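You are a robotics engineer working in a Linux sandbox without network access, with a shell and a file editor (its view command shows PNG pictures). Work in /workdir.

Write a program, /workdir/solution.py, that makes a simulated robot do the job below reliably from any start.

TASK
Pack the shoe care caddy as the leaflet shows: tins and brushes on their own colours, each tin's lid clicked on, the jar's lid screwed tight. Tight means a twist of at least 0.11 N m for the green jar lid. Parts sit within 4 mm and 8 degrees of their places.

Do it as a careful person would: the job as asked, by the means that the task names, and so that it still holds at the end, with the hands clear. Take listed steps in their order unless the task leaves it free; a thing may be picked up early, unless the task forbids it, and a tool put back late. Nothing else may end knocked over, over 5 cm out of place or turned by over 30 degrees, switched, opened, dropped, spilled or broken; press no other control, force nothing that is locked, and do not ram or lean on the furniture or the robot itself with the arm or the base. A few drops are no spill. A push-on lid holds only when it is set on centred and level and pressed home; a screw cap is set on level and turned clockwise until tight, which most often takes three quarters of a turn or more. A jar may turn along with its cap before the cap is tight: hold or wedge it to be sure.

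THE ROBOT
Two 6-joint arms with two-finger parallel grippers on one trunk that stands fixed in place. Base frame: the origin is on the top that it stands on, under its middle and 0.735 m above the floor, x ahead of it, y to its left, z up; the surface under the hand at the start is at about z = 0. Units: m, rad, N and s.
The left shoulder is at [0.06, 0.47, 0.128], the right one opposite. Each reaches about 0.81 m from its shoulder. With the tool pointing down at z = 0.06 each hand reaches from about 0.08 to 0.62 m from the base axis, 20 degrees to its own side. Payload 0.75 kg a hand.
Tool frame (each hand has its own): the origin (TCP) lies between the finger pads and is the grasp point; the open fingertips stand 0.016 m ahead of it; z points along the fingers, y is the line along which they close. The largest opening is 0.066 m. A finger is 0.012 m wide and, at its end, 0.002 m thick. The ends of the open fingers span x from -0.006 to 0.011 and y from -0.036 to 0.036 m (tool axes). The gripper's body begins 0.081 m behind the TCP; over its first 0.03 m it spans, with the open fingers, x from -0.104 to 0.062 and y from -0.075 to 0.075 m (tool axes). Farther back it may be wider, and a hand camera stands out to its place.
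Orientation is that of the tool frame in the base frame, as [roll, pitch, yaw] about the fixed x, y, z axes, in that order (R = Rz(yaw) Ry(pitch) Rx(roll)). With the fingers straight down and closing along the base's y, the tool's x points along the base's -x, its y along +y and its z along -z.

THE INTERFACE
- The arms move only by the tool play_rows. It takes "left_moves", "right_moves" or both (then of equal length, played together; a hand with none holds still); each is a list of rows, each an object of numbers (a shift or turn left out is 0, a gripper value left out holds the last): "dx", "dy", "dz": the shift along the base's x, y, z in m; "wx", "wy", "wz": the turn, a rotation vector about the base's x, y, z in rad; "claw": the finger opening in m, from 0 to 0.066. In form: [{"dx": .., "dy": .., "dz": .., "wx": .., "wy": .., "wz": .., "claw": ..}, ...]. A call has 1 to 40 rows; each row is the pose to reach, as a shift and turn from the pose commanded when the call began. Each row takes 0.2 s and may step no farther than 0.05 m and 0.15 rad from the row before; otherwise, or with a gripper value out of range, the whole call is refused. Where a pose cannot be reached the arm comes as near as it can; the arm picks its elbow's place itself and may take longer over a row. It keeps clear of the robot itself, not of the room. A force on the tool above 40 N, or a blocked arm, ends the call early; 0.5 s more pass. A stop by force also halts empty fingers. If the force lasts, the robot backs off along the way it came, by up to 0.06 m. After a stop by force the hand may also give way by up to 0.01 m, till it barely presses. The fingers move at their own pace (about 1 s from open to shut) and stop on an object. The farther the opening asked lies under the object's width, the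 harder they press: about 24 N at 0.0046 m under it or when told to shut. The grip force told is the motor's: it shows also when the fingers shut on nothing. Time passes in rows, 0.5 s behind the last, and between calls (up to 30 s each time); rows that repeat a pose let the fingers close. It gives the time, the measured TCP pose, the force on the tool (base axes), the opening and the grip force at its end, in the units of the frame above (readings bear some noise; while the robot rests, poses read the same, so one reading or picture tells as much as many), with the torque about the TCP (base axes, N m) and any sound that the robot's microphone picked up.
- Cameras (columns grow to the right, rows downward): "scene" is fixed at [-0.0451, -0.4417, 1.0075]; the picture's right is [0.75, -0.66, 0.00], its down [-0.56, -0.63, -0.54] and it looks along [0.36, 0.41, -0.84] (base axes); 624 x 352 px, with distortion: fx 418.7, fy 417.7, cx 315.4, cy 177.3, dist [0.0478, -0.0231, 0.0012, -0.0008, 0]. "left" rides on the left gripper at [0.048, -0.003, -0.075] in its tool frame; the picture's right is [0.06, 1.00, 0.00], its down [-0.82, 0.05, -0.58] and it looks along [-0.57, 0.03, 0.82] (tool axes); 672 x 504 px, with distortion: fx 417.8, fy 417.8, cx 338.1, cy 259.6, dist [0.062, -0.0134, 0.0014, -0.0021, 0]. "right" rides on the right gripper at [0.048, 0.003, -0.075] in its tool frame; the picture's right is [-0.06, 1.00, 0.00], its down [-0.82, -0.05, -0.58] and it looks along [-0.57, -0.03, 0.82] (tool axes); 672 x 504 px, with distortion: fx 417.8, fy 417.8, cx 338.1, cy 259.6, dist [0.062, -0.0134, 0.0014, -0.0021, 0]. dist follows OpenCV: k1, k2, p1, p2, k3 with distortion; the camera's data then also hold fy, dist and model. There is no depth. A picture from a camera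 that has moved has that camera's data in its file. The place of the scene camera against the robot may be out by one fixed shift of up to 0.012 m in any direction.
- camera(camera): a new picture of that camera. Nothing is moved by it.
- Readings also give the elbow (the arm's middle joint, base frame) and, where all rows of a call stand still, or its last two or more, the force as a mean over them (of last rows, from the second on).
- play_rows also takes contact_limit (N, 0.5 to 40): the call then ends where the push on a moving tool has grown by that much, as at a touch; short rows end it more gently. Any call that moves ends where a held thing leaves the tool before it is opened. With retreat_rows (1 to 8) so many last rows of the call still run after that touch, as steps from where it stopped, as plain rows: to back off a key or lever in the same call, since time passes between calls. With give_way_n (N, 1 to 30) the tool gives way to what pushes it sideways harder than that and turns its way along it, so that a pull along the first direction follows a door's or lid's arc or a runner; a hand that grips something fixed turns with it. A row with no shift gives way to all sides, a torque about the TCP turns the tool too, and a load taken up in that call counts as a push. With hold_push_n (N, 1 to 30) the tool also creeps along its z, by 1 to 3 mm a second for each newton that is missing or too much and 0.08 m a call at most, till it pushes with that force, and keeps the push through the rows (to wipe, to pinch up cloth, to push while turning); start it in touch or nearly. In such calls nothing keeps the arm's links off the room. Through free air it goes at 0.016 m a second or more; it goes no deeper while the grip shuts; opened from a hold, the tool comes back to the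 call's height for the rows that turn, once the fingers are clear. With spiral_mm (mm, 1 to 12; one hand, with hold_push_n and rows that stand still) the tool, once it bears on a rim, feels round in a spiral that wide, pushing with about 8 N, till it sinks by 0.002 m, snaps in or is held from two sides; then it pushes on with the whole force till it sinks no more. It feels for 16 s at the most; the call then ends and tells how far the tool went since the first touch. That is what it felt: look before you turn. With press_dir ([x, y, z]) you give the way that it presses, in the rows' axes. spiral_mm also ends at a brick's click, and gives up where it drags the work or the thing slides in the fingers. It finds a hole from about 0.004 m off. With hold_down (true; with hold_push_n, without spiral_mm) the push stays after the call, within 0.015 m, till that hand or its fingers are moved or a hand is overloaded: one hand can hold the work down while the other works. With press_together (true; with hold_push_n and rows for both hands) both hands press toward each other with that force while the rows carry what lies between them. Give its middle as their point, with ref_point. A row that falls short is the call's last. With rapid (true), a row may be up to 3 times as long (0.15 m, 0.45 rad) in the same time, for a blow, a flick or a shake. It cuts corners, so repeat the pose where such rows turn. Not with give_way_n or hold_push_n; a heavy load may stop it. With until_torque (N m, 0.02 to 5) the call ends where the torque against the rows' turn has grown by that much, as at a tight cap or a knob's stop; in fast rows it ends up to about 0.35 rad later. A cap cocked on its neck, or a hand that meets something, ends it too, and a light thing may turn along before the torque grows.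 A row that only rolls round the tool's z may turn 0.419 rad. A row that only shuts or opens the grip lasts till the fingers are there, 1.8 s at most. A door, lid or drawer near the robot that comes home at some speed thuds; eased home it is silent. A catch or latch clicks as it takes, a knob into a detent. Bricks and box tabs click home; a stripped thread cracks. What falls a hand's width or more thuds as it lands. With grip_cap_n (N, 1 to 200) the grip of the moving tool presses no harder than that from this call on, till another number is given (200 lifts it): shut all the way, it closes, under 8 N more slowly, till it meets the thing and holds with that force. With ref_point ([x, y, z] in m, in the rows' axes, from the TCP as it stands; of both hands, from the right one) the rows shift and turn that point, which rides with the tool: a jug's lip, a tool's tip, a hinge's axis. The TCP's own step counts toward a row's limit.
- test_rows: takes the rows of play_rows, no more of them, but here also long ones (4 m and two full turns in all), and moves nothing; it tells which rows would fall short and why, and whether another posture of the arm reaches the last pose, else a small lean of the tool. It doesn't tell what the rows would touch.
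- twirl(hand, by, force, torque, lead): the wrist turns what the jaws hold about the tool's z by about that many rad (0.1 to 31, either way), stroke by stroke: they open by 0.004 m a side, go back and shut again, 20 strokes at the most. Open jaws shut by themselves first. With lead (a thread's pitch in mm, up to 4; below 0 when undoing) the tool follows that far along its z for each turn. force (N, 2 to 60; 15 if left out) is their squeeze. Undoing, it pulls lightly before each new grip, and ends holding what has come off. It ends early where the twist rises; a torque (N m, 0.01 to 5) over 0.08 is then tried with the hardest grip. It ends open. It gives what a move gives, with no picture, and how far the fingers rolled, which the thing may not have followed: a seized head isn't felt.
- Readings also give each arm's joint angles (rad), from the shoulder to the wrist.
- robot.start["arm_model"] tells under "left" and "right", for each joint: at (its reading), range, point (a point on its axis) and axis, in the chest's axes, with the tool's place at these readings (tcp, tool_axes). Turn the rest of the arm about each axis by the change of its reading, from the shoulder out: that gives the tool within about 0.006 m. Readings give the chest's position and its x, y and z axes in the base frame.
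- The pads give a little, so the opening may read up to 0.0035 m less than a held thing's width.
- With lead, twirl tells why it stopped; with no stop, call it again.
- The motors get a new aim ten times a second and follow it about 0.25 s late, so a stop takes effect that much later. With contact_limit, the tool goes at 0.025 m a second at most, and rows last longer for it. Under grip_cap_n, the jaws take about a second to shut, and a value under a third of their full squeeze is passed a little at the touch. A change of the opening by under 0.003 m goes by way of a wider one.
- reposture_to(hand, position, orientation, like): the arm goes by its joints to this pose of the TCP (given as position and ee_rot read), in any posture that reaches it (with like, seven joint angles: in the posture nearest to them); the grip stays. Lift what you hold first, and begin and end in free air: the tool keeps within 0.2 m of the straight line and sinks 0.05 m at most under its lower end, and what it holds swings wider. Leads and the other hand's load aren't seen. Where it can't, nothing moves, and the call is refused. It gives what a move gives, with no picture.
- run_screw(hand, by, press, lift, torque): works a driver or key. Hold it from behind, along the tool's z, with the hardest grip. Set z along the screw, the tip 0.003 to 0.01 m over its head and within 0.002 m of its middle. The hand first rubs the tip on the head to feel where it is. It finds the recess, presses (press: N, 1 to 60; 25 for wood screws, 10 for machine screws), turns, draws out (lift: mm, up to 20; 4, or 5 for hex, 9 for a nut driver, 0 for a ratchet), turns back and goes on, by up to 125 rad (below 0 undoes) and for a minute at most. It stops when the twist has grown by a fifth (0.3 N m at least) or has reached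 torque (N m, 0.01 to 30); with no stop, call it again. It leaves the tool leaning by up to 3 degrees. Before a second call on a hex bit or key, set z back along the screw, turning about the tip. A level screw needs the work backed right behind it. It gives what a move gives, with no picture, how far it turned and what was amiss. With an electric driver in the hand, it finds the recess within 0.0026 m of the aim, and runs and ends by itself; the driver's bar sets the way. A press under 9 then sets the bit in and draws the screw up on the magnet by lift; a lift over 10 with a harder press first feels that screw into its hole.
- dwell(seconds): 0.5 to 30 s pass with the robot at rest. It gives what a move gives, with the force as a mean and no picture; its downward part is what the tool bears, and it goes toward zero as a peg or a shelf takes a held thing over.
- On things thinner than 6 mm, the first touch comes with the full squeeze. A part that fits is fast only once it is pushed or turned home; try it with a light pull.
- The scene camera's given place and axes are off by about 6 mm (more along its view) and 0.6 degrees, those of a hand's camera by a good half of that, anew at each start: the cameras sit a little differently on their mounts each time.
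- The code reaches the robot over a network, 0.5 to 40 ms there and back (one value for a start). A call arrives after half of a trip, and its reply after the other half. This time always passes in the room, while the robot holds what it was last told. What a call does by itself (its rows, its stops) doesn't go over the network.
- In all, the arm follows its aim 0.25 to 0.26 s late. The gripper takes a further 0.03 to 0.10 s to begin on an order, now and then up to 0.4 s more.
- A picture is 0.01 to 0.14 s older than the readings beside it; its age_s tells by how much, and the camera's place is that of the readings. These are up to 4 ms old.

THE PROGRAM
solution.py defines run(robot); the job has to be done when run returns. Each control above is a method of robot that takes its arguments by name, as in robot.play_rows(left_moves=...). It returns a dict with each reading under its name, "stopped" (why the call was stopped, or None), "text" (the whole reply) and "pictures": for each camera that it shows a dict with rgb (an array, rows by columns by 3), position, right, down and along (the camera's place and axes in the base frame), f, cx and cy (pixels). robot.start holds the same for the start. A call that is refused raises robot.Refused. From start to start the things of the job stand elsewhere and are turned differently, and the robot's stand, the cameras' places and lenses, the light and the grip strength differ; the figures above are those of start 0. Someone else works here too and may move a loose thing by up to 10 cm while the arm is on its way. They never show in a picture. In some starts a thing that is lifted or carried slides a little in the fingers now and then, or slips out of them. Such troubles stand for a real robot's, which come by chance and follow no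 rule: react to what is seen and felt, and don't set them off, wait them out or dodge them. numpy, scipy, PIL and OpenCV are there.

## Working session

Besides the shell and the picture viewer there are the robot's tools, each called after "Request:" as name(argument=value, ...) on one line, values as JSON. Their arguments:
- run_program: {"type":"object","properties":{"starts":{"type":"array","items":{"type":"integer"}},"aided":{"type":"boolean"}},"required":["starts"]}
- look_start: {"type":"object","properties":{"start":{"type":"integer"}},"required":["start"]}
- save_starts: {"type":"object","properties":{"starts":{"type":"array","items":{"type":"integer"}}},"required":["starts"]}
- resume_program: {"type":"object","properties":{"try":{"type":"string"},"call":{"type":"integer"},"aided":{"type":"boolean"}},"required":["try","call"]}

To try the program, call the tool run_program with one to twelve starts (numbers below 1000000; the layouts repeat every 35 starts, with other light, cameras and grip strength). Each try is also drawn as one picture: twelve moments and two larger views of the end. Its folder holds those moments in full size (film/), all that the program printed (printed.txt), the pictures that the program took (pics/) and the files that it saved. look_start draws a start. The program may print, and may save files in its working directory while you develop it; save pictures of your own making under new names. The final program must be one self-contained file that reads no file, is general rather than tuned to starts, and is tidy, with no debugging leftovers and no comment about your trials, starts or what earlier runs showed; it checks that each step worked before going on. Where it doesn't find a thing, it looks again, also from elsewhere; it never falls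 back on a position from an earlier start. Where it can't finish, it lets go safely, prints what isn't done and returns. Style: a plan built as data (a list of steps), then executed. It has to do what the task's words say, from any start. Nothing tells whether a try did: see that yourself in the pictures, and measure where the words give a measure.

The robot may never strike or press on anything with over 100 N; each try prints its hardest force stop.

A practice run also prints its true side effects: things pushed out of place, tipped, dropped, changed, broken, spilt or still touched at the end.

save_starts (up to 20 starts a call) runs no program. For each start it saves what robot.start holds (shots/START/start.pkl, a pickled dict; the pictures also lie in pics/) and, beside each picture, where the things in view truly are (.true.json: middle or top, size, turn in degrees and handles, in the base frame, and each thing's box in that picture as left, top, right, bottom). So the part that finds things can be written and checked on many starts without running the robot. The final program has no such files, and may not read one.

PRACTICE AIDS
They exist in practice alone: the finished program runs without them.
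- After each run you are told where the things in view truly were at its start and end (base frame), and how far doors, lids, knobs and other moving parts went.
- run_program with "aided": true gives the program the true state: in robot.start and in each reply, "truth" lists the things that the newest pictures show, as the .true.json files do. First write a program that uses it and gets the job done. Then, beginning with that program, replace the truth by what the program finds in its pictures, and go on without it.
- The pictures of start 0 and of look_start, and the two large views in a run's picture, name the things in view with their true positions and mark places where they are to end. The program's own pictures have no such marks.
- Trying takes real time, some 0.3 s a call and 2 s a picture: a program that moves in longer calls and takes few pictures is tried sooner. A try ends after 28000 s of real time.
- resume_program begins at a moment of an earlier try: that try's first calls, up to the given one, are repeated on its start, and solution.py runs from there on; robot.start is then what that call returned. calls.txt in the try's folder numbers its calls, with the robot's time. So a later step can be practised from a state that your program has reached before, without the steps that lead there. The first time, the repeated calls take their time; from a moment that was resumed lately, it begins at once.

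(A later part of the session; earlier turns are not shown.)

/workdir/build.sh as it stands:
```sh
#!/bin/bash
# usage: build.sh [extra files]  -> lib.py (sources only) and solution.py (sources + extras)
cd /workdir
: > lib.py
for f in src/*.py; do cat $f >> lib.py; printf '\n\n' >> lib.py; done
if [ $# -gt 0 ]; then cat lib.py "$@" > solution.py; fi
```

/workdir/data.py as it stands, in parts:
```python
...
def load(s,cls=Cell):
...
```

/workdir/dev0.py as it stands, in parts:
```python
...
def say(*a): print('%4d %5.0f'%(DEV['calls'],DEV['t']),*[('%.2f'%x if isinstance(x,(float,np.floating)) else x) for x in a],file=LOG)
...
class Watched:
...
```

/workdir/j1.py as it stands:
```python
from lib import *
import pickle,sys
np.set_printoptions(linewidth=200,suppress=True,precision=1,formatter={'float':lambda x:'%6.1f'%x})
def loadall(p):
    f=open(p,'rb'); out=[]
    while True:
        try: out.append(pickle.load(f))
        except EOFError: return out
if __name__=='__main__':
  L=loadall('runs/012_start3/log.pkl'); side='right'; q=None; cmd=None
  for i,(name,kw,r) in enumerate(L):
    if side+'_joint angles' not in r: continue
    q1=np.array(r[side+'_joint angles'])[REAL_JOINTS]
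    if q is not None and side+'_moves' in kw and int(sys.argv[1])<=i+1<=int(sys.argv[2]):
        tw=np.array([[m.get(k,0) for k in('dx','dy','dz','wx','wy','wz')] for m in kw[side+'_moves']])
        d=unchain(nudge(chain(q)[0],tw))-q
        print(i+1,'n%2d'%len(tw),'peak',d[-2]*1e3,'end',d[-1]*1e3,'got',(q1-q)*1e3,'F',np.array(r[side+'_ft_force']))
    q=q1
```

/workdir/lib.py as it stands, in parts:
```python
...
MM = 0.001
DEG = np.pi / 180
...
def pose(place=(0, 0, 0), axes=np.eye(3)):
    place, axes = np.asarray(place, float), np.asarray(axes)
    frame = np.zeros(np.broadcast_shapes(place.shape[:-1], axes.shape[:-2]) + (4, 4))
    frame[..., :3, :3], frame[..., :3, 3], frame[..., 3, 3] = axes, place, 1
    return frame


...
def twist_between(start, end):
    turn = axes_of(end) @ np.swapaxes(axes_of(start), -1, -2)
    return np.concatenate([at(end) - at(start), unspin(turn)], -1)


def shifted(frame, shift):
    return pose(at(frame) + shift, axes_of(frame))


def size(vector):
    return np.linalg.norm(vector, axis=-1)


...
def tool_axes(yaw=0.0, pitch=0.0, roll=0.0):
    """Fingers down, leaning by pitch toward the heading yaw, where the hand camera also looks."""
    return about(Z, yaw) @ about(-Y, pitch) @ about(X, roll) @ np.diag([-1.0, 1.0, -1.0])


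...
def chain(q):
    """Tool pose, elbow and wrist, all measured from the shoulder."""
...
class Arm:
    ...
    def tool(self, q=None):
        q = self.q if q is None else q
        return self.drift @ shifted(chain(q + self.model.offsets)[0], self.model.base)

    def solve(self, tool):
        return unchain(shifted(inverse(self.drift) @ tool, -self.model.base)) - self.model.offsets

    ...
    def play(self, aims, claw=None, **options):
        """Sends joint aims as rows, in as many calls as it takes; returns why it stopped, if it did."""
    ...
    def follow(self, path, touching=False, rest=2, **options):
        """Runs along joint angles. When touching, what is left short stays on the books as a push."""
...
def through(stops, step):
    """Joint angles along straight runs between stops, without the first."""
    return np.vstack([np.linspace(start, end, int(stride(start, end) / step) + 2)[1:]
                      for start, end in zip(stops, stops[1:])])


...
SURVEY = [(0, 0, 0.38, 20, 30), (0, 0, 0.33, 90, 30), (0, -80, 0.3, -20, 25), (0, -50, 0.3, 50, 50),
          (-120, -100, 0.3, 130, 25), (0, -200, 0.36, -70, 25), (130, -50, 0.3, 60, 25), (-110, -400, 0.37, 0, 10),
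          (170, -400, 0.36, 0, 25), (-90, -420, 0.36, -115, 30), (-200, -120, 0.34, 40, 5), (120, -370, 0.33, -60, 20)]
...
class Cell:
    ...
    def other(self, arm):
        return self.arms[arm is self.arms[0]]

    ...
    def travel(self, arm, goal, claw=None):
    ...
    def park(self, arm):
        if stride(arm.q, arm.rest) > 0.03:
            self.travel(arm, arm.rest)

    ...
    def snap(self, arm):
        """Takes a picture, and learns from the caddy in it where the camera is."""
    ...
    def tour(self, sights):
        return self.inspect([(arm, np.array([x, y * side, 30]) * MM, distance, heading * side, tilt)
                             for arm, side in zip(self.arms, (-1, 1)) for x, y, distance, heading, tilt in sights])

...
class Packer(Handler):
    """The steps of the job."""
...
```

View /workdir/v/a.png

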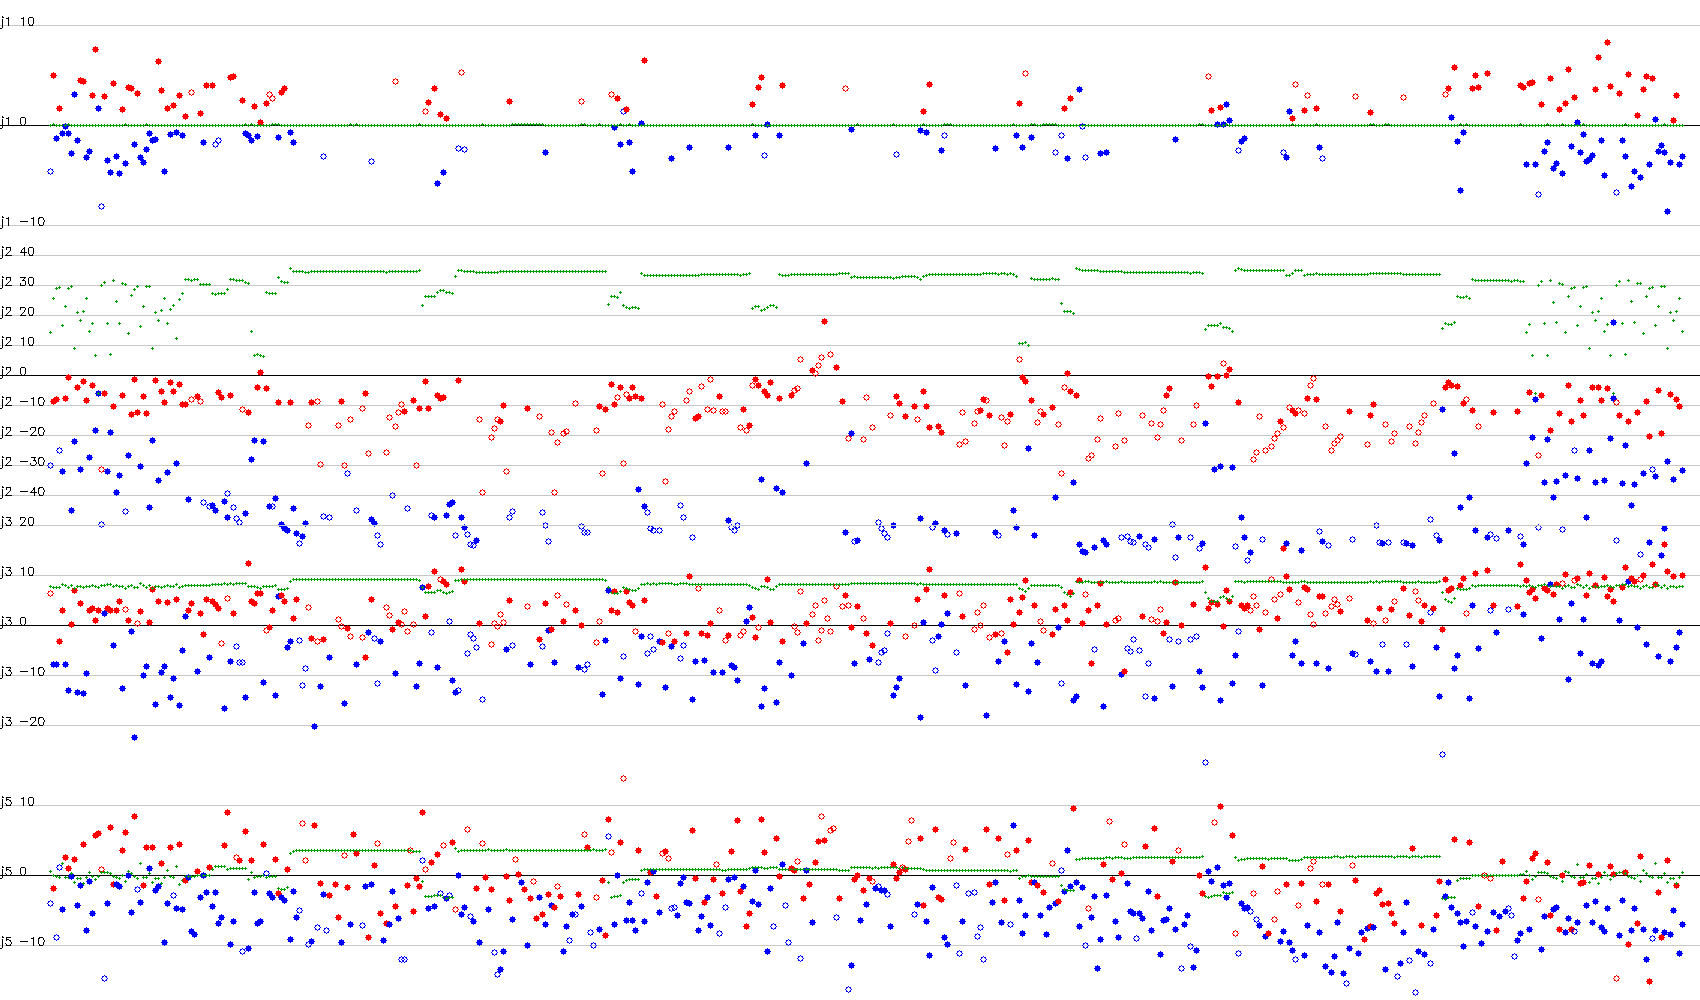

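```bash
cd /workdir && cat > j3.py <<'E'
from j1 import *
d=pickle.load(open('/tmp/j_right.pkl','rb')); E,P,Q,G,I=d['E'],d['P'],d['Q'],d['G'],d['I']
dq=np.r_[np.zeros((1,6)),np.diff(Q,axis=0)]; way=np.sign(np.round((P-E)*1e3))
for n in list(range(186,226)): print(I[n]+1,'peak-q',' '.join('%6.1f%s'%(P[n,j]*1e3,' +-'[int(way[n,j])]) for j in range(6)),' dq',dq[n]*1e3,' end-q',E[n]*1e3)
print(Q[200])
E
OMP_NUM_THREADS=1 python3 j3.py 2>&1; sed -n 470,474p runs/012_start3/calls.txt | cut -c1-400
```

```text
441 peak-q    2.4   -71.8-  -42.3-    6.3+    7.9+   -1.8+  dq [ 231.0 -490.0  475.0  527.0 1054.0 -2414.0]  end-q [   2.7   -4.9    9.1    4.6    2.7   -4.7]
442 peak-q    3.0+   -3.2+    3.0+    5.3+    3.3+   -4.4-  dq [   0.0  220.0  279.0   -7.0  -21.0  -12.0]  end-q [  -0.6  -18.7   -6.7    2.5    0.8   -0.6]
444 peak-q   -0.3-   -9.7+    6.8+    2.5-   -7.1-   -5.1-  dq [  -6.0    9.0   72.0  -14.0 -112.0  -81.0]  end-q [   3.2  -26.1   -1.1    5.5   -3.4   -1.5]
446 peak-q    2.6+   -7.7+    2.6+    5.2+   -0.0-   -4.8-  dq [   6.0    0.0   12.0   10.0  -17.0   -8.0]  end-q [  -0.8  -24.0   -5.4    2.2    3.8   -1.2]
449 peak-q   -1.9-   -4.1+  -10.7-    1.8-    4.7+    3.6+  dq [ -44.0   45.0 -188.0   -3.0  138.0   36.0]  end-q [   1.6  -20.7   -4.5    4.9    1.4    0.3]
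451 peak-q    1.4-  -29.6+   -6.3-   16.1+   13.8+  -89.7-  dq [  98.0 -297.0  162.0 -660.0 -325.0 3726.0]  end-q [   3.7  -37.5    2.9   -2.8   -0.8   10.7]
452 peak-q    1.6+   -6.6+    6.7+   -3.7-   -6.5-    4.8+  dq [  16.0   -8.0  202.0 -117.0 -274.0  651.0]  end-q [  -2.0  -22.9   -1.3   -0.6   -2.7    1.3]
454 peak-q   -1.7-   -7.9+    4.5+   -2.9-   -3.9-    2.3+  dq [ -14.0    5.0   79.0  -30.0 -113.0   44.0]  end-q [   1.7  -24.3   -3.2    0.2   -0.3   -1.2]
455 peak-q   -4.7-   -4.3+    3.8+   -2.7-   -6.5-   -3.0+  dq [  -7.0   21.0   38.0   -7.0  -61.0    9.0]  end-q [  -1.2  -20.5   -4.1    0.3   -2.9   -6.5]
456 peak-q   -1.3    -7.2+   -1.3+   -4.2-   -7.9-   -1.8   dq [   0.0    7.0   -2.0   -5.0   -4.0   -5.0]  end-q [  -1.3  -23.7   -1.9   -1.3   -4.2   -1.7]
458 peak-q    0.7   -38.0-  -12.0-   -0.9+    3.5+   -1.7-  dq [  -2.0  -58.0  -80.0   16.0  127.0  -48.0]  end-q [   0.7  -21.8   -4.2   -3.9    0.0    1.7]
460 peak-q    0.2-   -7.8+   -2.3-    5.6+   -2.7-   -3.1-  dq [-459.0  611.0 -1085.0  462.0  243.0 -2645.0]  end-q [   3.6  -24.8    5.0    2.7    0.5    0.2]
462 peak-q    6.5+  -43.8-    4.8+    0.0-   -6.7-   -5.0-  dq [  12.0  -68.0  179.0  -15.0 -136.0  -21.0]  end-q [   3.0  -27.9   -0.1    3.0   -4.2   -1.6]
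464 peak-q   -1.0   -45.9-   -5.8-    2.8-   -1.1-   -2.6   dq [   4.0   -2.0    2.0   -6.0  -14.0    1.0]  end-q [  -1.0  -30.6   -2.9    5.8    1.1   -2.7]
466 peak-q    3.0   -51.1-   -2.3-   -3.1-    0.4+   -1.5   dq [   0.0    0.0   -3.0    4.0   10.0    0.0]  end-q [   3.0  -35.9    1.0   -0.1   -4.7   -1.6]
468 peak-q    2.0   -51.7-   -4.8-   -1.5-    0.5-   -1.8   dq [   1.0   -2.0   -2.0   -9.0  -12.0    0.0]  end-q [   2.0  -36.9   -1.1    1.6    2.4   -1.9]
470 peak-q    3.0   -37.4    -5.7    -1.6-   -3.1+    0.9   dq [   0.0    0.0    2.0   -3.0   18.0   -3.0]  end-q [   3.0  -37.4   -5.6    1.4   -6.7    1.0]
472 peak-q    3.0   -51.9-   -3.3-    0.8    -5.3-   -1.8   dq [   0.0   -1.0   -4.0    1.0  -14.0    0.0]  end-q [   2.9  -37.2    0.6    0.9   -3.5   -2.0]
474 peak-q    0.9    -9.9+   -3.4+    1.8-    3.0+   -4.6   dq [   2.0    0.0    7.0   -5.0   -2.0    2.0]  end-q [   0.9  -24.6   -7.5    4.7    1.2   -4.3]
476 peak-q    3.0   -35.6+  -12.5-    0.8     3.4+    2.4+  dq [   0.0    0.0  -12.0    0.0    9.0    1.0]  end-q [   3.0  -36.2   -4.6    1.0   -0.4   -1.2]
478 peak-q    2.9   -18.3+   -1.6+    3.9     2.4+   -1.4   dq [   0.0    0.0    2.0   -3.0    3.0    0.0]  end-q [   3.0  -32.9   -5.8    3.8    0.6   -1.2]
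480 peak-q   -3.3-  -13.7+   -4.3-    3.5+   -4.8-   -2.5-  dq [  -7.0    0.0   -4.0   26.0    4.0   -5.0]  end-q [   0.2  -29.0   -0.4    0.4   -3.3    1.2]
482 peak-q    0.2   -12.1+   -3.3+   -0.3-   -4.6-    0.6   dq [   0.0    3.0    7.0   -9.0   -2.0    0.0]  end-q [   0.2  -27.4   -6.4    2.6    0.3    0.9]
484 peak-q    0.2   -27.2    -2.7     6.2+   -5.7-    1.0   dq [   0.0    0.0    4.0    2.0   -4.0    0.0]  end-q [   0.2  -27.2   -2.7    3.2   -2.2    0.9]
486 peak-q    0.2   -43.5-   -6.7-    2.4    -1.1-    1.1   dq [   0.0   -2.0    5.0    0.0   -8.0    0.0]  end-q [   0.2  -28.1   -3.9    2.5    1.2    0.9]
488 peak-q    0.2   -47.6-   -4.1-    3.5    -0.4-    1.1   dq [   0.0    0.0    2.0    0.0   -4.0    0.0]  end-q [   0.2  -32.2   -1.2    3.6    1.9    1.0]
490 peak-q    0.3    -8.5+   -1.7+    5.9+   -3.9-    0.7   dq [   0.0    0.0    8.0    3.0   -7.0    0.0]  end-q [   0.3  -23.8   -5.1    2.9    1.2    0.9]
492 peak-q   -2.2-   -5.6+    9.8+    4.2+   -4.0-   -4.1-  dq [  -5.0   -1.0   79.0   16.0  -77.0  -28.0]  end-q [   1.3  -20.6   -0.7    1.1    1.0   -0.3]
494 peak-q    0.2   -54.3-  -14.9-   -0.8-    6.4+    6.9+  dq [   0.0    3.0  -80.0   -3.0   88.0   16.0]  end-q [   0.2  -39.5   -3.9    2.4    1.1    3.2]
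496 peak-q    0.5   -14.5+   -7.3-   -1.8-   -0.5+    2.0+  dq [   0.0    4.0  -44.0   -2.0   33.0    7.0]  end-q [   0.5  -29.5   -3.9    1.3   -2.4   -1.1]
498 peak-q    0.1   -13.8+    7.2+    2.9    -7.9-   -2.2-  dq [   0.0    7.0    3.0   -2.0   -4.0   -5.0]  end-q [   0.1  -28.4   -3.9    2.8   -2.6    1.6]
500 peak-q    0.1    -3.9+   -1.7+    6.0+   -6.0-   -1.7   dq [   0.0    3.0    4.0    0.0   -7.0    3.0]  end-q [   0.1  -19.0   -5.1    3.0   -0.9   -1.5]
502 peak-q    0.2   -28.8    -7.0-    2.6    -3.9+    8.2+  dq [   0.0    2.0  -21.0   -2.0   20.0    0.0]  end-q [   0.2  -29.3    0.7    2.8   -7.7    4.6]
504 peak-q    0.2   -11.6+   -2.1+    3.7+   -3.3-   -0.5   dq [   0.0    3.0    7.0    4.0   -6.0    5.0]  end-q [   0.2  -26.8   -5.2    0.7   -1.9   -0.4]
506 peak-q    0.2    -1.6+    0.2+   -1.9    -7.2-    4.3   dq [   0.0    0.0    7.0    2.0  -10.0    0.0]  end-q [   0.2  -17.0   -2.7   -2.0   -2.4    4.5]
508 peak-q    0.3   -11.9+   -9.5-    3.8    -0.7+    2.6+  dq [   0.0    2.0  -12.0   -4.0   12.0    9.0]  end-q [   0.3  -27.6   -4.8    3.9   -3.1   -0.8]
510 peak-q    0.3   -27.6    -4.9     3.3+    1.5+   -0.8   dq [   0.0    0.0    0.0    2.0    0.0    0.0]  end-q [   0.3  -27.6   -4.8    0.3   -2.1   -0.9]
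512 peak-q    0.3    -7.0+    3.0+    0.4    -8.4-   -1.3   dq [   0.0    5.0   -2.0    0.0   -2.0    0.0]  end-q [   0.3  -22.1   -0.5    0.3   -3.3   -1.0]
514 peak-q    0.3   -12.2+   -9.5-    3.7    -2.6+    5.9+  dq [   0.0    2.0  -19.0   -4.0   20.0    0.0]  end-q [   0.3  -27.7   -5.3    3.7   -4.9    2.5]
516 peak-q    0.3   -12.3+   -3.2+    4.6+   -4.6-    2.3   dq [   0.0    2.0    2.0    2.0   -2.0    0.0]  end-q [   0.3  -27.3   -6.7    1.6   -3.1    2.5]
[   0.8    0.8    0.8    0.1    1.4   -0.8]
470 954.1 s play_rows
471 954.1 s camera
472 956.2 s play_rows
473 956.2 s camera
474 958.3 s play_rows
```

```bash
cd /workdir && cat > exp6.py <<'E'
def run(robot):
    import os
    start=int(os.getcwd().split('start')[-1]) if 'start' in os.getcwd() else None
    robot=Watched(robot); C=Packer(robot); DEV['cell']=C; L,R=C.arms; dice=np.random.default_rng(1)
    say(os.getcwd())
    for A in C.arms: C.park(A)
    C.tour(SURVEY[:5])
    for t in C.things[1:]: t.packed=True
    for A,T in ((R,pose((.075,-.06,.135),tool_axes(90*DEG,15*DEG))),(L,pose((.075,.128,.17),tool_axes(-90*DEG,0)))):
        C.park(C.other(A)); C.travel(A,A.solve(T),.03); C.snap(A); say(A.side,A.q*100)
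        A.band[1]=.003+.04*size(chain(A.q)[2][:2])
        for name,back in (('A',A.band),('B',A.band*[0,1,0,0,0,0]),('C',0*A.band)):
            q0=A.solve(T); fall=q0-A.solve(shifted(T,.014*Z)); way=np.where(fall>-.002,1,-1); say(name,'fall',fall*1e3,'band',A.band*1e3)
            want=None
            for k in range(6):
                goal=shifted(T,dice.normal(size=3)*MM); q=A.solve(goal); top=q-way*np.maximum(np.abs(fall),[.008,.014,.012,.008,.008,.008])
                aims=[top-way*A.band]*3+list(np.linspace(top,q,6)+way*A.band)+[q+way*A.band]*2+[q+way*(A.band-back)]
                A.play(aims); A.slack=way*(A.band-back); V=C.snap(A); T1=A.tool(); txt=['cad',V.share,'err',twist_between(goal,T1)*1e3]
                if k in(1,4):
                    robot.dwell(seconds=3); A.reply=robot.play_rows(**{A.side+'_moves':[{}]}); C.snap(A); txt+=['creep',twist_between(T1,A.tool())[:3]*1e3]
                if k in(2,5):
                    goal=shifted(T1,-.007*Z); q1=A.solve(goal); w=way*(np.abs(fall)>.002)
                    A.play(list(np.linspace(A.q,q1,9)+np.where(w,way*A.band,A.slack))+[q1+np.where(w,way*A.band,A.slack)]*2+[q1+A.slack]); C.snap(A); txt+=['entry',twist_between(goal,A.tool())[:3]*1e3]
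                say('  ',*txt)
E
./build.sh dev0.py exp6.py
```

```text
(no output)
```

Request:
run_program(starts=[8,31])

```text
start 8: the program ran to its end; ended at 274 s after 160 calls; force stops 0; side effects: none; picture: runs/013_start8/film.png
truly, at the start (base frame, m): red wax tin middle [0.411, 0.444, 0.019], turned 158.0 degrees; blue wax tin middle [0.403, 0.57, 0.011], turned 150.0 degrees; yellow wax tin middle [0.237, 0.441, 0.019], turned 135.0 degrees; shoe cream jar middle [0.457, 0.26, 0.033], turned -153.0 degrees; black travel brush middle [0.292, -0.218, 0.025], turned -88.0 degrees; beige travel brush middle [0.205, -0.36, 0.025], turned -41.0 degrees; dauber brush middle [0.379, -0.152, 0.06], turned -45.0 degrees; dauber brush middle [0.31, -0.323, 0.06], turned -131.0 degrees; pocket horn middle [0.449, -0.299, 0.072], turned -90.0 degrees; suede eraser middle [0.511, -0.203, 0.037], turned -134.0 degrees; proofing stick middle [0.234, -0.207, 0.047], turned -176.0 degrees; red wax lid middle [0.202, 0.144, 0.012], turned -107.0 degrees; blue wax lid middle [0.201, 0.316, 0.011], turned -115.0 degrees; yellow wax lid middle [0.299, 0.264, 0.013], turned -60.0 degrees; green jar lid middle [0.532, 0.381, 0.013], turned 105.0 degrees; shoe care caddy middle [0.358, 0.042, 0.031], turned -90.0 degrees
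truly, at the end (base frame, m): red wax tin middle [0.411, 0.444, 0.019], turned 158.0 degrees; blue wax tin middle [0.403, 0.57, 0.011], turned 150.0 degrees; shoe cream jar middle [0.457, 0.26, 0.033], turned -153.0 degrees; black travel brush middle [0.292, -0.218, 0.025], turned -88.0 degrees; beige travel brush middle [0.205, -0.36, 0.025], turned -41.0 degrees; dauber brush middle [0.379, -0.152, 0.06], turned -45.0 degrees; pocket horn middle [0.449, -0.299, 0.072], turned -90.0 degrees; suede eraser middle [0.511, -0.203, 0.037], turned -134.0 degrees; proofing stick middle [0.234, -0.207, 0.047], turned -176.0 degrees; red wax lid middle [0.202, 0.144, 0.012], turned -107.0 degrees; blue wax lid middle [0.201, 0.316, 0.011], turned -115.0 degrees; yellow wax lid middle [0.299, 0.264, 0.013], turned -60.0 degrees; green jar lid middle [0.532, 0.381, 0.013], turned 105.0 degrees; shoe care caddy middle [0.358, 0.042, 0.031], turned -90.0 degrees; blue work board middle [0.367, 0.042, 0.004], turned -90.0 degrees; caddy leaflet middle [0.645, 0.02, 0.133], turned -90.0 degrees

start 31: the program ran to its end; ended at 267 s after 160 calls; force stops 0; side effects: none; picture: runs/013_start31/film.png
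truly, at the start (base frame, m): red wax tin middle [0.418, 0.336, 0.019], turned 141.0 degrees; blue wax tin middle [0.259, 0.206, 0.019], turned 17.0 degrees; yellow wax tin middle [0.153, 0.268, 0.018], turned 51.0 degrees; shoe cream jar middle [0.453, 0.027, 0.033], turned -22.0 degrees; black travel brush middle [0.299, -0.324, 0.025], turned 105.0 degrees; beige travel brush middle [0.275, -0.473, 0.023], turned -51.0 degrees; dauber brush middle [0.184, -0.324, 0.06], turned -124.0 degrees; dauber brush middle [0.183, -0.233, 0.06], turned 157.0 degrees; pocket horn middle [0.399, -0.349, 0.072], turned -90.0 degrees; suede eraser middle [0.509, -0.312, 0.014], turned -143.0 degrees; proofing stick middle [0.454, -0.076, 0.047], turned -100.0 degrees; red wax lid middle [0.419, 0.437, 0.012], turned -140.0 degrees; blue wax lid middle [0.217, 0.37, 0.013], turned -118.0 degrees; yellow wax lid middle [0.313, 0.298, 0.013], turned -173.0 degrees; green jar lid middle [0.402, 0.266, 0.015], turned -2.0 degrees; shoe care caddy middle [0.308, -0.008, 0.031], turned -90.0 degrees
truly, at the end (base frame, m): red wax tin middle [0.418, 0.336, 0.019], turned 141.0 degrees; blue wax tin middle [0.259, 0.206, 0.019], turned 17.0 degrees; yellow wax tin middle [0.153, 0.268, 0.018], turned 51.0 degrees; shoe cream jar middle [0.453, 0.027, 0.033], turned -22.0 degrees; black travel brush middle [0.299, -0.324, 0.025], turned 105.0 degrees; beige travel brush middle [0.275, -0.473, 0.023], turned -51.0 degrees; dauber brush middle [0.184, -0.324, 0.06], turned -124.0 degrees; dauber brush middle [0.183, -0.233, 0.06], turned 157.0 degrees; pocket horn middle [0.399, -0.349, 0.072], turned -90.0 degrees; suede eraser middle [0.509, -0.312, 0.014], turned -143.0 degrees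; proofing stick middle [0.454, -0.076, 0.047], turned -100.0 degrees; red wax lid middle [0.419, 0.437, 0.012], turned -140.0 degrees; blue wax lid middle [0.217, 0.37, 0.013], turned -118.0 degrees; yellow wax lid middle [0.313, 0.298, 0.013], turned -173.0 degrees; green jar lid middle [0.402, 0.266, 0.015], turned -2.0 degrees; shoe care caddy middle [0.308, -0.008, 0.031], turned -90.0 degrees
```

```bash
cd /workdir; cut -c11- runs/013_start8/notes.txt runs/013_start31/notes.txt
```

```text
 /workdir/runs/013_start8
 right [ 81.3  72.8  79.8  19.9 142.2 -76.3]
 A fall [  0.   -8.4  62.2   0.9 -53.   -9.7] band [ 3.5 24.8  7.   3.   3.5  3.5]
    cad 0.94 err [-2.   1.9 -0.4 -2.3  1.   2.5]
    cad 0.93 err [ 0.5  0.4 -0.8  4.2 -2.7 -0.8] creep [ 0.2 -0.5 -0.4]
    cad 0.93 err [-0.3 -0.4  3.2 -2.1  1.6  1.4] entry [-0.4  0.  -3.7]
    cad 0.92 err [ 0.3  0.3 -1.6 -4.2  1.7 -5.2]
    cad 0.94 err [-0.1 -0.3  1.8  0.6 -2.7  1.1] creep [ 0.4 -0.2 -0.4]
    cad 0.90 err [ 0.6  0.9 -0.8 -0.7  4.9  0.9] entry [-0.2 -1.3  1.5]
 B fall [ -0.   -8.5  62.4   0.9 -53.   -9.6] band [ 3.5 24.8  7.   3.   3.5  3.5]
    cad 0.93 err [-1.1  1.2  0.4  2.2  1.1  5.6]
    cad 0.92 err [-0.2 -1.1 -5.2 -7.5  8.2  2.2] creep [-0.6 -0.2 -0.6]
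    cad 0.94 err [ 1.   2.1  4.1  8.5 -8.   0.3] entry [-0.9 -0.8 -5.7]
    cad 0.95 err [ 1.3  0.3  4.3  3.8 -1.5  0.8]
    cad 0.96 err [-0.3 -0.3 -2.4 -3.6 -0.2  3.9] creep [-0.3 -0.3 -1.3]
    cad 0.94 err [ 1.1  0.6  5.6  9.1 -5.3 -0.5] entry [-1.1  0.2 -1. ]
 C fall [  0.   -8.4  62.3   0.9 -53.   -9.6] band [ 3.5 24.8  7.   3.   3.5  3.5]
    cad 0.98 err [ 0.9 -0.4  3.1 -2.9 -6.  -3. ]
    cad 0.95 err [-0.1 -0.4  1.3  5.4  0.2  1.2] creep [-0.5 -0.1  0.6]
    cad 0.93 err [-0.3 -0.1 -3.2 -9.   4.5 -3.5] entry [0.4 0.8 3.1]
    cad 0.92 err [ 0.4  0.1 -1.8  6.2  2.   1.5]
    cad 0.96 err [ 0.1 -0.6  0.7 -2.5 -0.6 -2. ] creep [-0.6  0.1  0.7]
    cad 0.98 err [ 0.6 -0.8 -1.4 -5.3  6.   0.5] entry [-0.8 -0.6 -0.7]
 left [-67.9  44.5 117.6  -0.2 154.6  90.4]
 A fall [ -0.   -0.4  47.2   0.  -46.9   0. ] band [ 3.5 22.3  7.   3.   3.5  3.5]
    cad 0.98 err [ 0.9 -0.2 -1.5  3.6  3.8  5.8]
    cad 0.98 err [-0.4  0.3  2.1 -2.1 -2.4 -2.9] creep [ 0.  -0.6  1.1]
    cad 0.94 err [ 0.3  2.1 -3.   3.4  5.3 -3.6] entry [ 0.2 -0.6  2.8]
    cad 0.97 err [-0.7 -0.1 -3.   1.8 -0.8  5. ]
    cad 0.98 err [ 0.6  0.2  1.3 -0.8  1.6  0.6] creep [ 0.1 -0.6  0.9]
    cad 0.96 err [-0.6 -0.4 -1.5  2.3  2.   0.2] entry [-0.5  0.  -0.9]
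 B fall [ -0.   -0.3  47.2   0.  -46.9   0. ] band [ 3.5 22.3  7.   3.   3.5  3.5]
    cad 0.96 err [ 0.9  1.3 -1.2  1.4  0.9 -0.4]
    cad 0.98 err [ 0.2  0.3  1.3 -0.9  0.5 -0.9] creep [-0.1  0.3  0.3]
    cad 0.97 err [ 0.5 -0.2 -0.9  2.6  0.7 -0.7] entry [ 0.3 -0.1  3.4]
    cad 0.98 err [-1.  -0.3 -3.5  1.2  1.7  0.1]
    cad 0.97 err [-0.1  0.4  1.1 -2.6 -1.1  0.1] creep [-0.1  0.1  0.5]
    cad 0.98 err [-0.  -0.2 -0.6  0.4 -0.4 -0.7] entry [-0.4  0.5  0.5]
 C fall [ -0.   -0.4  47.2   0.  -46.9   0. ] band [ 3.5 22.3  7.   3.   3.5  3.5]
    cad 0.98 err [-0.3 -1.3 -0.6 -1.9 -0.7 -0.3]
    cad 0.96 err [ 0.7  0.3 -0.8 -2.1  2.1 -0.1] creep [ 0.   0.6 -1.4]
    cad 0.97 err [-0.8 -1.1  0.6  4.5 -3.5  1.8] entry [0.8 0.7 1.4]
    cad 0.98 err [-0.6 -1.  -1.1  0.5 -0.   2.9]
    cad 0.97 err [ 0.2  0.7  0.2 -5.   2.8 -1.4] creep [ 0.   0.4 -1.2]
    cad 0.99 err [ 0.1 -0.   2.5  0.2 -2.4 -0.1] entry [-0.   0.5 -2.2]
 /workdir/runs/013_start31
 right [ 81.   43.6 129.7  20.9 123.9 -71.7]
 A fall [ -0.    6.9  36.    2.7 -42.1  -8.5] band [ 3.5 22.1  7.   3.   3.5  3.5]
    cad 0.93 err [-1.5  1.2 -3.2 -4.9  3.6  5.9]
    cad 0.93 err [ 0.8  0.3  1.6  5.2 -4.1 -4. ] creep [0.5 0.1 0.3]
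    cad 0.93 err [-0.3 -1.2 -1.9 -5.   2.1  2. ] entry [-1.1 -0.3  0.6]
    cad 0.94 err [ 0.6  1.4 -0.2  2.6 -4.1 -0.3]
    cad 0.94 err [-1.7 -0.4 -0.  -0.   3.7 -2.5] creep [ 0.6 -0.2  0.6]
    cad 0.94 err [ 0.5  0.6 -0.3  0.7  3.   1.9] entry [ 0.8 -0.1 -0.1]
 B fall [ -0.    7.1  35.7   2.7 -42.1  -8.5] band [ 3.5 22.1  7.   3.   3.5  3.5]
    cad 0.92 err [-0.5  0.8  0.2  3.1  1.4 -0.7]
    cad 0.91 err [-0.4 -0.1 -0.8 -1.3  0.5 -4. ] creep [-0.5 -0.1 -0.1]
    cad 0.91 err [ 0.3 -0.4  1.7  6.2 -0.7  5.2] entry [-0.5  0.9 -2.3]
    cad 0.93 err [ 0.  -0.6  0.9 -1.4 -1.4  0.4]
    cad 0.93 err [ 0.7 -0.2  1.   6.3 -3.4  1.5] creep [-0.1 -0.1  0. ]
    cad 0.93 err [-0.5 -0.9 -1.1 -7.2  4.6 -5. ] entry [-0.1  1.2 -1.1]
 C fall [  0.    7.1  35.7   2.7 -42.   -8.5] band [ 3.5 22.1  7.   3.   3.5  3.5]
    cad 0.89 err [-0.2  0.4  0.1  0.5 -2.   6.1]
    cad 0.93 err [ 1.4  0.   1.3 -0.4 -1.  -5.6] creep [-0.5 -0.1 -1.5]
    cad 0.92 err [-0.3 -0.9  1.1  0.9 -2.2  1. ] entry [-0.5  1.2  0.5]
    cad 0.92 err [ 0.3 -1.3 -2.5 -3.2 -1.1 -3.2]
    cad 0.92 err [-0.  -0.3 -1.1 -3.6  4.4 -0.6] creep [0.  0.5 0. ]
    cad 0.92 err [ 1.1  0.9  3.3  3.3 -5.2 -4.4] entry [-1.1 -1.  -0.6]
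 left [-84.1  40.5 123.7   0.5 147.8  71.6]
 A fall [ -0.    0.7  45.5  -0.  -46.3   0. ] band [ 3.5 21.9  7.   3.   3.5  3.5]
    cad 0.94 err [ 2.4  0.4 -4.4  8.4 10.8  2.3]
    cad 0.94 err [-0.7 -0.5  2.1 -1.4 -3.2  2.7] creep [ 0.3 -0.2  1. ]
    cad 0.95 err [-0.9  0.3 -1.8  1.4  3.2  1.5] entry [ 0.1 -0.2  3.6]
    cad 0.94 err [ 0.4  1.5 -0.1  0.9 -0.9 -2.4]
    cad 0.93 err [-0.2 -1.6 -1.7 -0.2  1.2 -1.1] creep [0.1 0.  0.2]
    cad 0.94 err [-0.3  0.7 -0.5  3.5  1.   0.6] entry [ 0.1 -0.6  1.8]
 B fall [ -0.    0.8  45.4  -0.  -46.2   0. ] band [ 3.5 21.9  7.   3.   3.5  3.5]
    cad 0.94 err [ 1.6  1.4 -2.1  3.7 -2.   0.8]
    cad 0.95 err [ 0.1 -0.7 -0.6 -1.8  0.8  2.2] creep [-0.2  0.5 -0.2]
    cad 0.94 err [-0.9  0.   0.6  0.8  1.1 -2.8] entry [0.7 0.3 2.8]
    cad 0.94 err [ 0.4  1.  -2.5  0.8  0.6 -0.6]
    cad 0.94 err [-1.  -0.7 -1.6  1.9  6.9  0.8] creep [-0.1 -0.  -0.8]
    cad 0.94 err [ 1.  -0.5  2.  -3.5 -3.6  3.1] entry [ 0.3 -0.   3. ]
 C fall [ -0.    0.8  45.5  -0.  -46.2   0. ] band [ 3.5 21.9  7.   3.   3.5  3.5]
    cad 0.95 err [-0.5 -0.4 -4.6  5.1  4.2 -3.2]
    cad 0.93 err [-0.   0.1  0.1  3.1 -2.2 -1.2] creep [-0.2  0.2 -1.2]
    cad 0.94 err [-0.6 -0.6  1.  -6.  -1.4  0.6] entry [ 0.6  0.6 -1.2]
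    cad 0.94 err [ 1.1  0.5  2.3 -2.6  0.   2.7]
    cad 0.95 err [-0.6 -1.8  0.7 -1.7 -0.8 -3.6] creep [ 0.1  0.4 -1.3]
    cad 0.94 err [-1.  -0.2  0.2 -0.7 -0.7 -1.1] entry [ 0.2  1.4 -1.3]
```

```bash
cd /workdir && cat > exp7.py <<'E'
def run(robot):
    np.set_printoptions(formatter={'float':lambda x:'%4.0f'%x})
    robot=Watched(robot); C=Packer(robot); DEV['cell']=C; L,R=C.arms; A=R
    for a in C.arms: C.park(a)
    A.follow(through([A.q,np.array([.8,.2,1.1,.2,1.5,-.7])],.03)); 
    def rows(tw):
        A.reply=robot.play_rows(right_moves=[dict(zip(('dx','dy','dz','wx','wy','wz'),map(float,t))) for t in tw]); return A.q
    def series(name,f,n,js):
        q0=A.q; Q=np.array([f(k) for k in range(n)])-q0; say(name)
        for j in js: say('   j%d'%(j+1),Q[:,j]*1e3)
    def jstep(d):
        T=chain(A.q+np.vstack([np.zeros(6),d]))[0]; return rows(twist_between(T[0],T[1:]))
    e=np.eye(6)
    series('still',lambda k:rows([np.zeros(6)]),8,range(6))
    series('j6 +1 x20, -1 x20',lambda k:jstep(e[5]*(1 if k<20 else -1)*1e-3),40,[3,4,5])
    series('j5 +1 x20, -1 x20',lambda k:jstep(e[4]*(1 if k<20 else -1)*1e-3),40,[2,3,4,5])
    series('j3 +1 x20, -1 x20',lambda k:jstep(e[2]*(1 if k<20 else -1)*1e-3),40,[1,2,4])
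    series('j2 +3 x16, -3 x24',lambda k:jstep(e[1]*(1 if k<16 else -1)*3e-3),40,[1,2,4])
    series('j1 +1 x15, -1 x15',lambda k:jstep(e[0]*(1 if k<15 else -1)*1e-3),30,[0,3,5])
    d=np.array([.02,.07,.05,.02,-.05,.02])
    def cyc(ramp):
        T=chain(A.q+np.vstack([np.zeros(6),-np.outer(ramp,d)]))[0]; tw=twist_between(T[0],T[1:]); return rows(tw)
    series('same landing slow',lambda k:cyc([1,1,1,.8,.6,.4,.2,0,0,0]),12,range(6))
    series('same landing fast',lambda k:cyc([1,1,1,0,0,0]),12,range(6))
    series('same landing eased',lambda k:cyc([1,1,1,.6,.3,.15,.08,.04,.02,.01,0,0]),12,range(6))
    series('same landing slow, then wait',lambda k:cyc([1,1,1,.8,.6,.4,.2]+[0]*15),8,range(6))
E
./build.sh dev0.py exp7.py
```

```text
(no output)
```

Request:
run_program(starts=[8])

```text
start 8: the program crashed; ended at 162 s after 202 calls; force stops 0; side effects: none; picture: runs/014_start8/film.png
truly, at the start (base frame, m): red wax tin middle [0.411, 0.444, 0.019], turned 158.0 degrees; blue wax tin middle [0.403, 0.57, 0.011], turned 150.0 degrees; yellow wax tin middle [0.237, 0.441, 0.019], turned 135.0 degrees; shoe cream jar middle [0.457, 0.26, 0.033], turned -153.0 degrees; black travel brush middle [0.292, -0.218, 0.025], turned -88.0 degrees; beige travel brush middle [0.205, -0.36, 0.025], turned -41.0 degrees; dauber brush middle [0.379, -0.152, 0.06], turned -45.0 degrees; dauber brush middle [0.31, -0.323, 0.06], turned -131.0 degrees; pocket horn middle [0.449, -0.299, 0.072], turned -90.0 degrees; suede eraser middle [0.511, -0.203, 0.037], turned -134.0 degrees; proofing stick middle [0.234, -0.207, 0.047], turned -176.0 degrees; red wax lid middle [0.202, 0.144, 0.012], turned -107.0 degrees; blue wax lid middle [0.201, 0.316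, 0.011], turned -115.0 degrees; yellow wax lid middle [0.299, 0.264, 0.013], turned -60.0 degrees; green jar lid middle [0.532, 0.381, 0.013], turned 105.0 degrees; shoe care caddy middle [0.358, 0.042, 0.031], turned -90.0 degrees
truly, at the end (base frame, m): red wax tin middle [0.411, 0.444, 0.019], turned 158.0 degrees; blue wax tin middle [0.403, 0.57, 0.011], turned 150.0 degrees; yellow wax tin middle [0.237, 0.441, 0.019], turned 135.0 degrees; shoe cream jar middle [0.457, 0.26, 0.033], turned -153.0 degrees; black travel brush middle [0.292, -0.218, 0.025], turned -88.0 degrees; beige travel brush middle [0.205, -0.36, 0.025], turned -41.0 degrees; dauber brush middle [0.379, -0.152, 0.06], turned -45.0 degrees; pocket horn middle [0.449, -0.299, 0.072], turned -90.0 degrees; proofing stick middle [0.234, -0.207, 0.047], turned -176.0 degrees; red wax lid middle [0.202, 0.144, 0.012], turned -107.0 degrees; blue wax lid middle [0.201, 0.316, 0.011], turned -115.0 degrees; yellow wax lid middle [0.299, 0.264, 0.013], turned -60.0 degrees; green jar lid middle [0.532, 0.381, 0.013], turned 105.0 degrees; shoe care caddy middle [0.358, 0.042, 0.031], turned -90.0 degrees; blue work board middle [0.367, 0.042, 0.004], turned -90.0 degrees; drying block middle [0.452, -0.243, 0.023], turned -90.0 degrees
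Traceback (most recent call last):
  File "solution.py", line 1577, in run
    series('same landing slow',lambda k:cyc([1,1,1,.8,.6,.4,.2,0,0,0]),12,range(6))
    ~~~~~~^^^^^^^^^^^^^^^^^^^^^^^^^^^^^^^^^^^^^^^^^^^^^^^^^^^^^^^^^^^^^^^^^^^^^^^^^
  File "solution.py", line 1563, in series
    q0=A.q; Q=np.array([f(k) for k in range(n)])-q0; say(name)
                        ~^^^
  File "solution.py", line 1577, in <lambda>
    series('same landing slow',lambda k:cyc([1,1,1,.8,.6,.4,.2,0,0,0]),12,range(6))
                                        ~~~^^^^^^^^^^^^^^^^^^^^^^^^^^^
  File "solution.py", line 1576, in cyc
    T=chain(A.q+np.vstack([np.zeros(6),-np.outer(ramp,d)]))[0]; tw=twist_between(T[0],T[1:]); return rows(tw)
                                                                                                     ~~~~^^^^
  File "solution.py", line 1561, in rows
    A.reply=robot.play_rows(right_moves=[dict(zip(('dx','dy','dz','wx','wy','wz'),map(float,t))) for t in tw]); return A.q
            ~~~~~~~~~~~~~~~^^^^^^^^^^^^^^^^^^^^^^^^^^^^^^^^^^^^^^^^^^^^^^^^^^^^^^^^^^^^^^^^^^^^^^^^^^^^^^^^^^^
  File "solution.py", line 1547, in call
    r=getattr(s.r,name)(**kw); DEV['calls']+=1; DEV['t']=r.get('t',DEV['t'])
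Refused: row 1 steps farther than a row can; nothing moved
```

```bash
cd /workdir; cut -c11- runs/014_start8/notes.txt | sed 's/  */ /g'
```

```text
 still
 j1 [ 0 0 0 0 0 0 0 0]
 j2 [ 0 0 0 0 0 0 0 0]
 j3 [ 0 0 -2 -2 -2 -2 -2 -2]
 j4 [ 0 0 0 0 0 0 0 0]
 j5 [ 0 0 0 0 0 0 0 0]
 j6 [ 0 0 0 0 0 0 0 0]
 j6 +1 x20, -1 x20
 j4 [ 0 0 0 0 0 0 0 0 0 0 0 0 0 0 0 0 0 0 0 0 0 0 0 0 0 0 -2 -4 -4 -4 2 0 0 0 0 0 0 0 0

 j5 [ 0 0 0 0 0 0 0 -1 -1 -1 -3 -3 -3 -3 -3 -3 -3 4 4 4 4 4 4 4 4 4 4 4 4 2 2 2 2 2 0 2 2 2 0

 j6 [ 0 0 0 0 0 0 0 4 4 4 4 4 5 5 5 5 5 14 14 14 14 14 14 14 14 14 14 14 14 14 7 7 7 7 7 7 7 0 -2

 j5 +1 x20, -1 x20
 j3 [ 0 0 0 0 0 1 7 7 8 7 7 7 5 3 3 3 3 3 3 5 5 5 5 5 5 5 3 3 3 1 1 1 1 1 0 0 1 1 1

 j4 [ 0 0 0 0 0 0 0 0 2 2 2 2 2 0 0 0 0 0 0 0 0 0 0 0 0 0 0 0 0 0 2 2 2 3 3 0 0 0 0

 j5 [ 0 0 0 0 0 -2 -5 -5 0 0 0 0 9 9 9 9 9 9 9 9 9 9 9 9 9 9 9 11 11 11 11 11 11 11 11 -2 -2 -2 -2

 j6 [ 0 0 0 0 0 0 0 0 0 0 0 0 2 2 2 2 2 2 2 2 2 2 2 2 2 2 2 2 2 2 2 2 2 2 0 0 0 0 0

 j3 +1 x20, -1 x20
 j2 [ 0 0 0 0 0 0 0 0 0 0 0 0 0 0 0 0 0 0 -2 -2 -2 -2 -2 -2 -2 -2 -2 -2 -2 -2 -2 -2 -2 -2 -2 -2 -2 -2 -2

 j3 [ 0 0 0 0 6 6 6 6 6 6 6 9 14 16 16 16 16 18 18 18 20 20 20 20 20 18 14 14 14 13 13 13 13 13 13 13 6 4 4

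 j5 [ 0 0 0 0 -3 -3 -3 0 2 2 0 -1 -5 -5 0 0 0 0 0 0 0 0 0 0 0 2 2 4 4 4 4 -5 -5 -5 -5 -5 2 2 2

 j2 +3 x16, -3 x24
 j2 [ 0 0 0 0 0 2 5 9 14 21 23 24 28 30 31 33 35 35 35 35 35 35 35 35 35 35 35 35 35 33 33 33 28 26 23 21 19 12 10

 j3 [ -2 -2 2 3 3 2 2 2 2 0 -2 -2 -2 -2 -2 -2 -2 -2 -4 -5 -5 -5 -5 -7 -7 -7 -7 -7 -7 -9 -9 -9 -9 -9 -9 -11 -11 -11 -11

 j5 [ 0 -3 -9 -10 -9 -9 -9 -9 -7 -5 -5 -5 -3 -3 -3 -5 -5 -3 0 -2 -2 -2 0 -2 -2 2 0 -3 0 -5 -5 -3 -2 -2 0 0 2 0 0

 j1 +1 x15, -1 x15
 j1 [ 0 0 0 2 4 4 4 5 7 9 11 11 14 14 14 14 14 14 14 14 14 11 11 7 7 5 5 5 4 2]
 j4 [ 0 0 0 0 2 2 2 2 2 2 2 2 2 0 -2 -2 0 0 0 0 0 2 2 3 3 3 0 0 0 0]
 j6 [ 0 0 0 -3 -3 -3 -3 -3 -3 -2 2 2 4 -2 -2 -2 -2 -2 -2 -2 -2 -3 -3 -7 -3 -3 -3 -3 -5 -5]
```

```bash
cd /workdir && cat > exp7.py <<'E'
def run(robot):
    np.set_printoptions(formatter={'float':lambda x:'%4.1f'%x})
    robot=Watched(robot); C=Packer(robot); DEV['cell']=C; L,R=C.arms; A=R; dice=np.random.default_rng(0)
    for a in C.arms: C.park(a)
    A.follow(through([A.q,np.array([.8,.35,1.15,.2,1.55,-.7])],.03)); q0=A.q; S={'aim':q0.copy()}
    def go(aims):
        T=chain(np.vstack([S['aim'],aims]))[0]; tw=twist_between(T[0],T[1:]); S['aim']=np.array(aims[-1])
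        A.reply=robot.play_rows(right_moves=[dict(zip(('dx','dy','dz','wx','wy','wz'),map(float,t))) for t in tw]); return A.q
    d=np.array([.015,.06,.06,.02,-.06,.02]); sh=np.array([0,.022,0,0,0,0]); e6=np.eye(6)[5]
    def series(name,ramp,tail=(),amp=.002,n=12):
        E=[]
        for k in range(n):
            g=q0+dice.uniform(-1,1,6)*amp; E.append(go([g-d*r for r in [.5,1,1]+list(ramp)]+[g+t for t in tail])-g)
        E=np.array(E)*1e3; say(name,'sd',E.std(0),'mean',E.mean(0)); 
    z=0*sh
    series('same slow',[.8,.6,.4,.2,0,0],amp=0,n=8)
    series('slow',[.8,.6,.4,.2,0,0])
    series('fast',[0.5,0,0])
    series('very slow',np.r_[.6,.4,np.linspace(.3,0,16),0])
    series('slow+back',[.8,.6,.4,.2,0,0],[-sh,-sh])
    series('slow+3back',[.8,.6,.4,.2,0,0],[-sh,z,-sh,z,-sh,-sh])
    series('slow+tiny',[.8,.6,.4,.2,0,0],[sh*1e-3*(-1)**k for k in range(10)])
    series('slow+j6',[.8,.6,.4,.2,0,0],[-e6*.05,z,z])
    series('slow+wait',[.8,.6,.4,.2]+[0]*14)
    np.set_printoptions(formatter={'float':lambda x:'%.0f'%x})
    Q=np.array([go([S['aim']+sh*1e-3*(-1)**k]) for k in range(16)])
    say('tiny'); say((Q-Q[0]).T*1e3)
E
./build.sh dev0.py exp7.py
```

```text
(no output)
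```

Request:
run_program(starts=[8])

```text
start 8: the program ran to its end; ended at 373 s after 123 calls; force stops 0; side effects: none; picture: runs/015_start8/film.png
truly, at the start (base frame, m): red wax tin middle [0.411, 0.444, 0.019], turned 158.0 degrees; blue wax tin middle [0.403, 0.57, 0.011], turned 150.0 degrees; yellow wax tin middle [0.237, 0.441, 0.019], turned 135.0 degrees; shoe cream jar middle [0.457, 0.26, 0.033], turned -153.0 degrees; black travel brush middle [0.292, -0.218, 0.025], turned -88.0 degrees; beige travel brush middle [0.205, -0.36, 0.025], turned -41.0 degrees; dauber brush middle [0.379, -0.152, 0.06], turned -45.0 degrees; dauber brush middle [0.31, -0.323, 0.06], turned -131.0 degrees; pocket horn middle [0.449, -0.299, 0.072], turned -90.0 degrees; suede eraser middle [0.511, -0.203, 0.037], turned -134.0 degrees; proofing stick middle [0.234, -0.207, 0.047], turned -176.0 degrees; red wax lid middle [0.202, 0.144, 0.012], turned -107.0 degrees; blue wax lid middle [0.201, 0.316, 0.011], turned -115.0 degrees; yellow wax lid middle [0.299, 0.264, 0.013], turned -60.0 degrees; green jar lid middle [0.532, 0.381, 0.013], turned 105.0 degrees; shoe care caddy middle [0.358, 0.042, 0.031], turned -90.0 degrees
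truly, at the end (base frame, m): red wax tin middle [0.411, 0.444, 0.019], turned 158.0 degrees; blue wax tin middle [0.403, 0.57, 0.011], turned 150.0 degrees; yellow wax tin middle [0.237, 0.441, 0.019], turned 135.0 degrees; shoe cream jar middle [0.457, 0.26, 0.033], turned -153.0 degrees; black travel brush middle [0.292, -0.218, 0.025], turned -88.0 degrees; beige travel brush middle [0.205, -0.36, 0.025], turned -41.0 degrees; dauber brush middle [0.379, -0.152, 0.06], turned -45.0 degrees; pocket horn middle [0.449, -0.299, 0.072], turned -90.0 degrees; suede eraser middle [0.511, -0.203, 0.037], turned -134.0 degrees; proofing stick middle [0.234, -0.207, 0.047], turned -176.0 degrees; red wax lid middle [0.202, 0.144, 0.012], turned -107.0 degrees; blue wax lid middle [0.201, 0.316, 0.011], turned -115.0 degrees; yellow wax lid middle [0.299, 0.264, 0.013], turned -60.0 degrees; green jar lid middle [0.532, 0.381, 0.013], turned 105.0 degrees; shoe care caddy middle [0.358, 0.042, 0.031], turned -90.0 degrees; blue work board middle [0.367, 0.042, 0.004], turned -90.0 degrees
```

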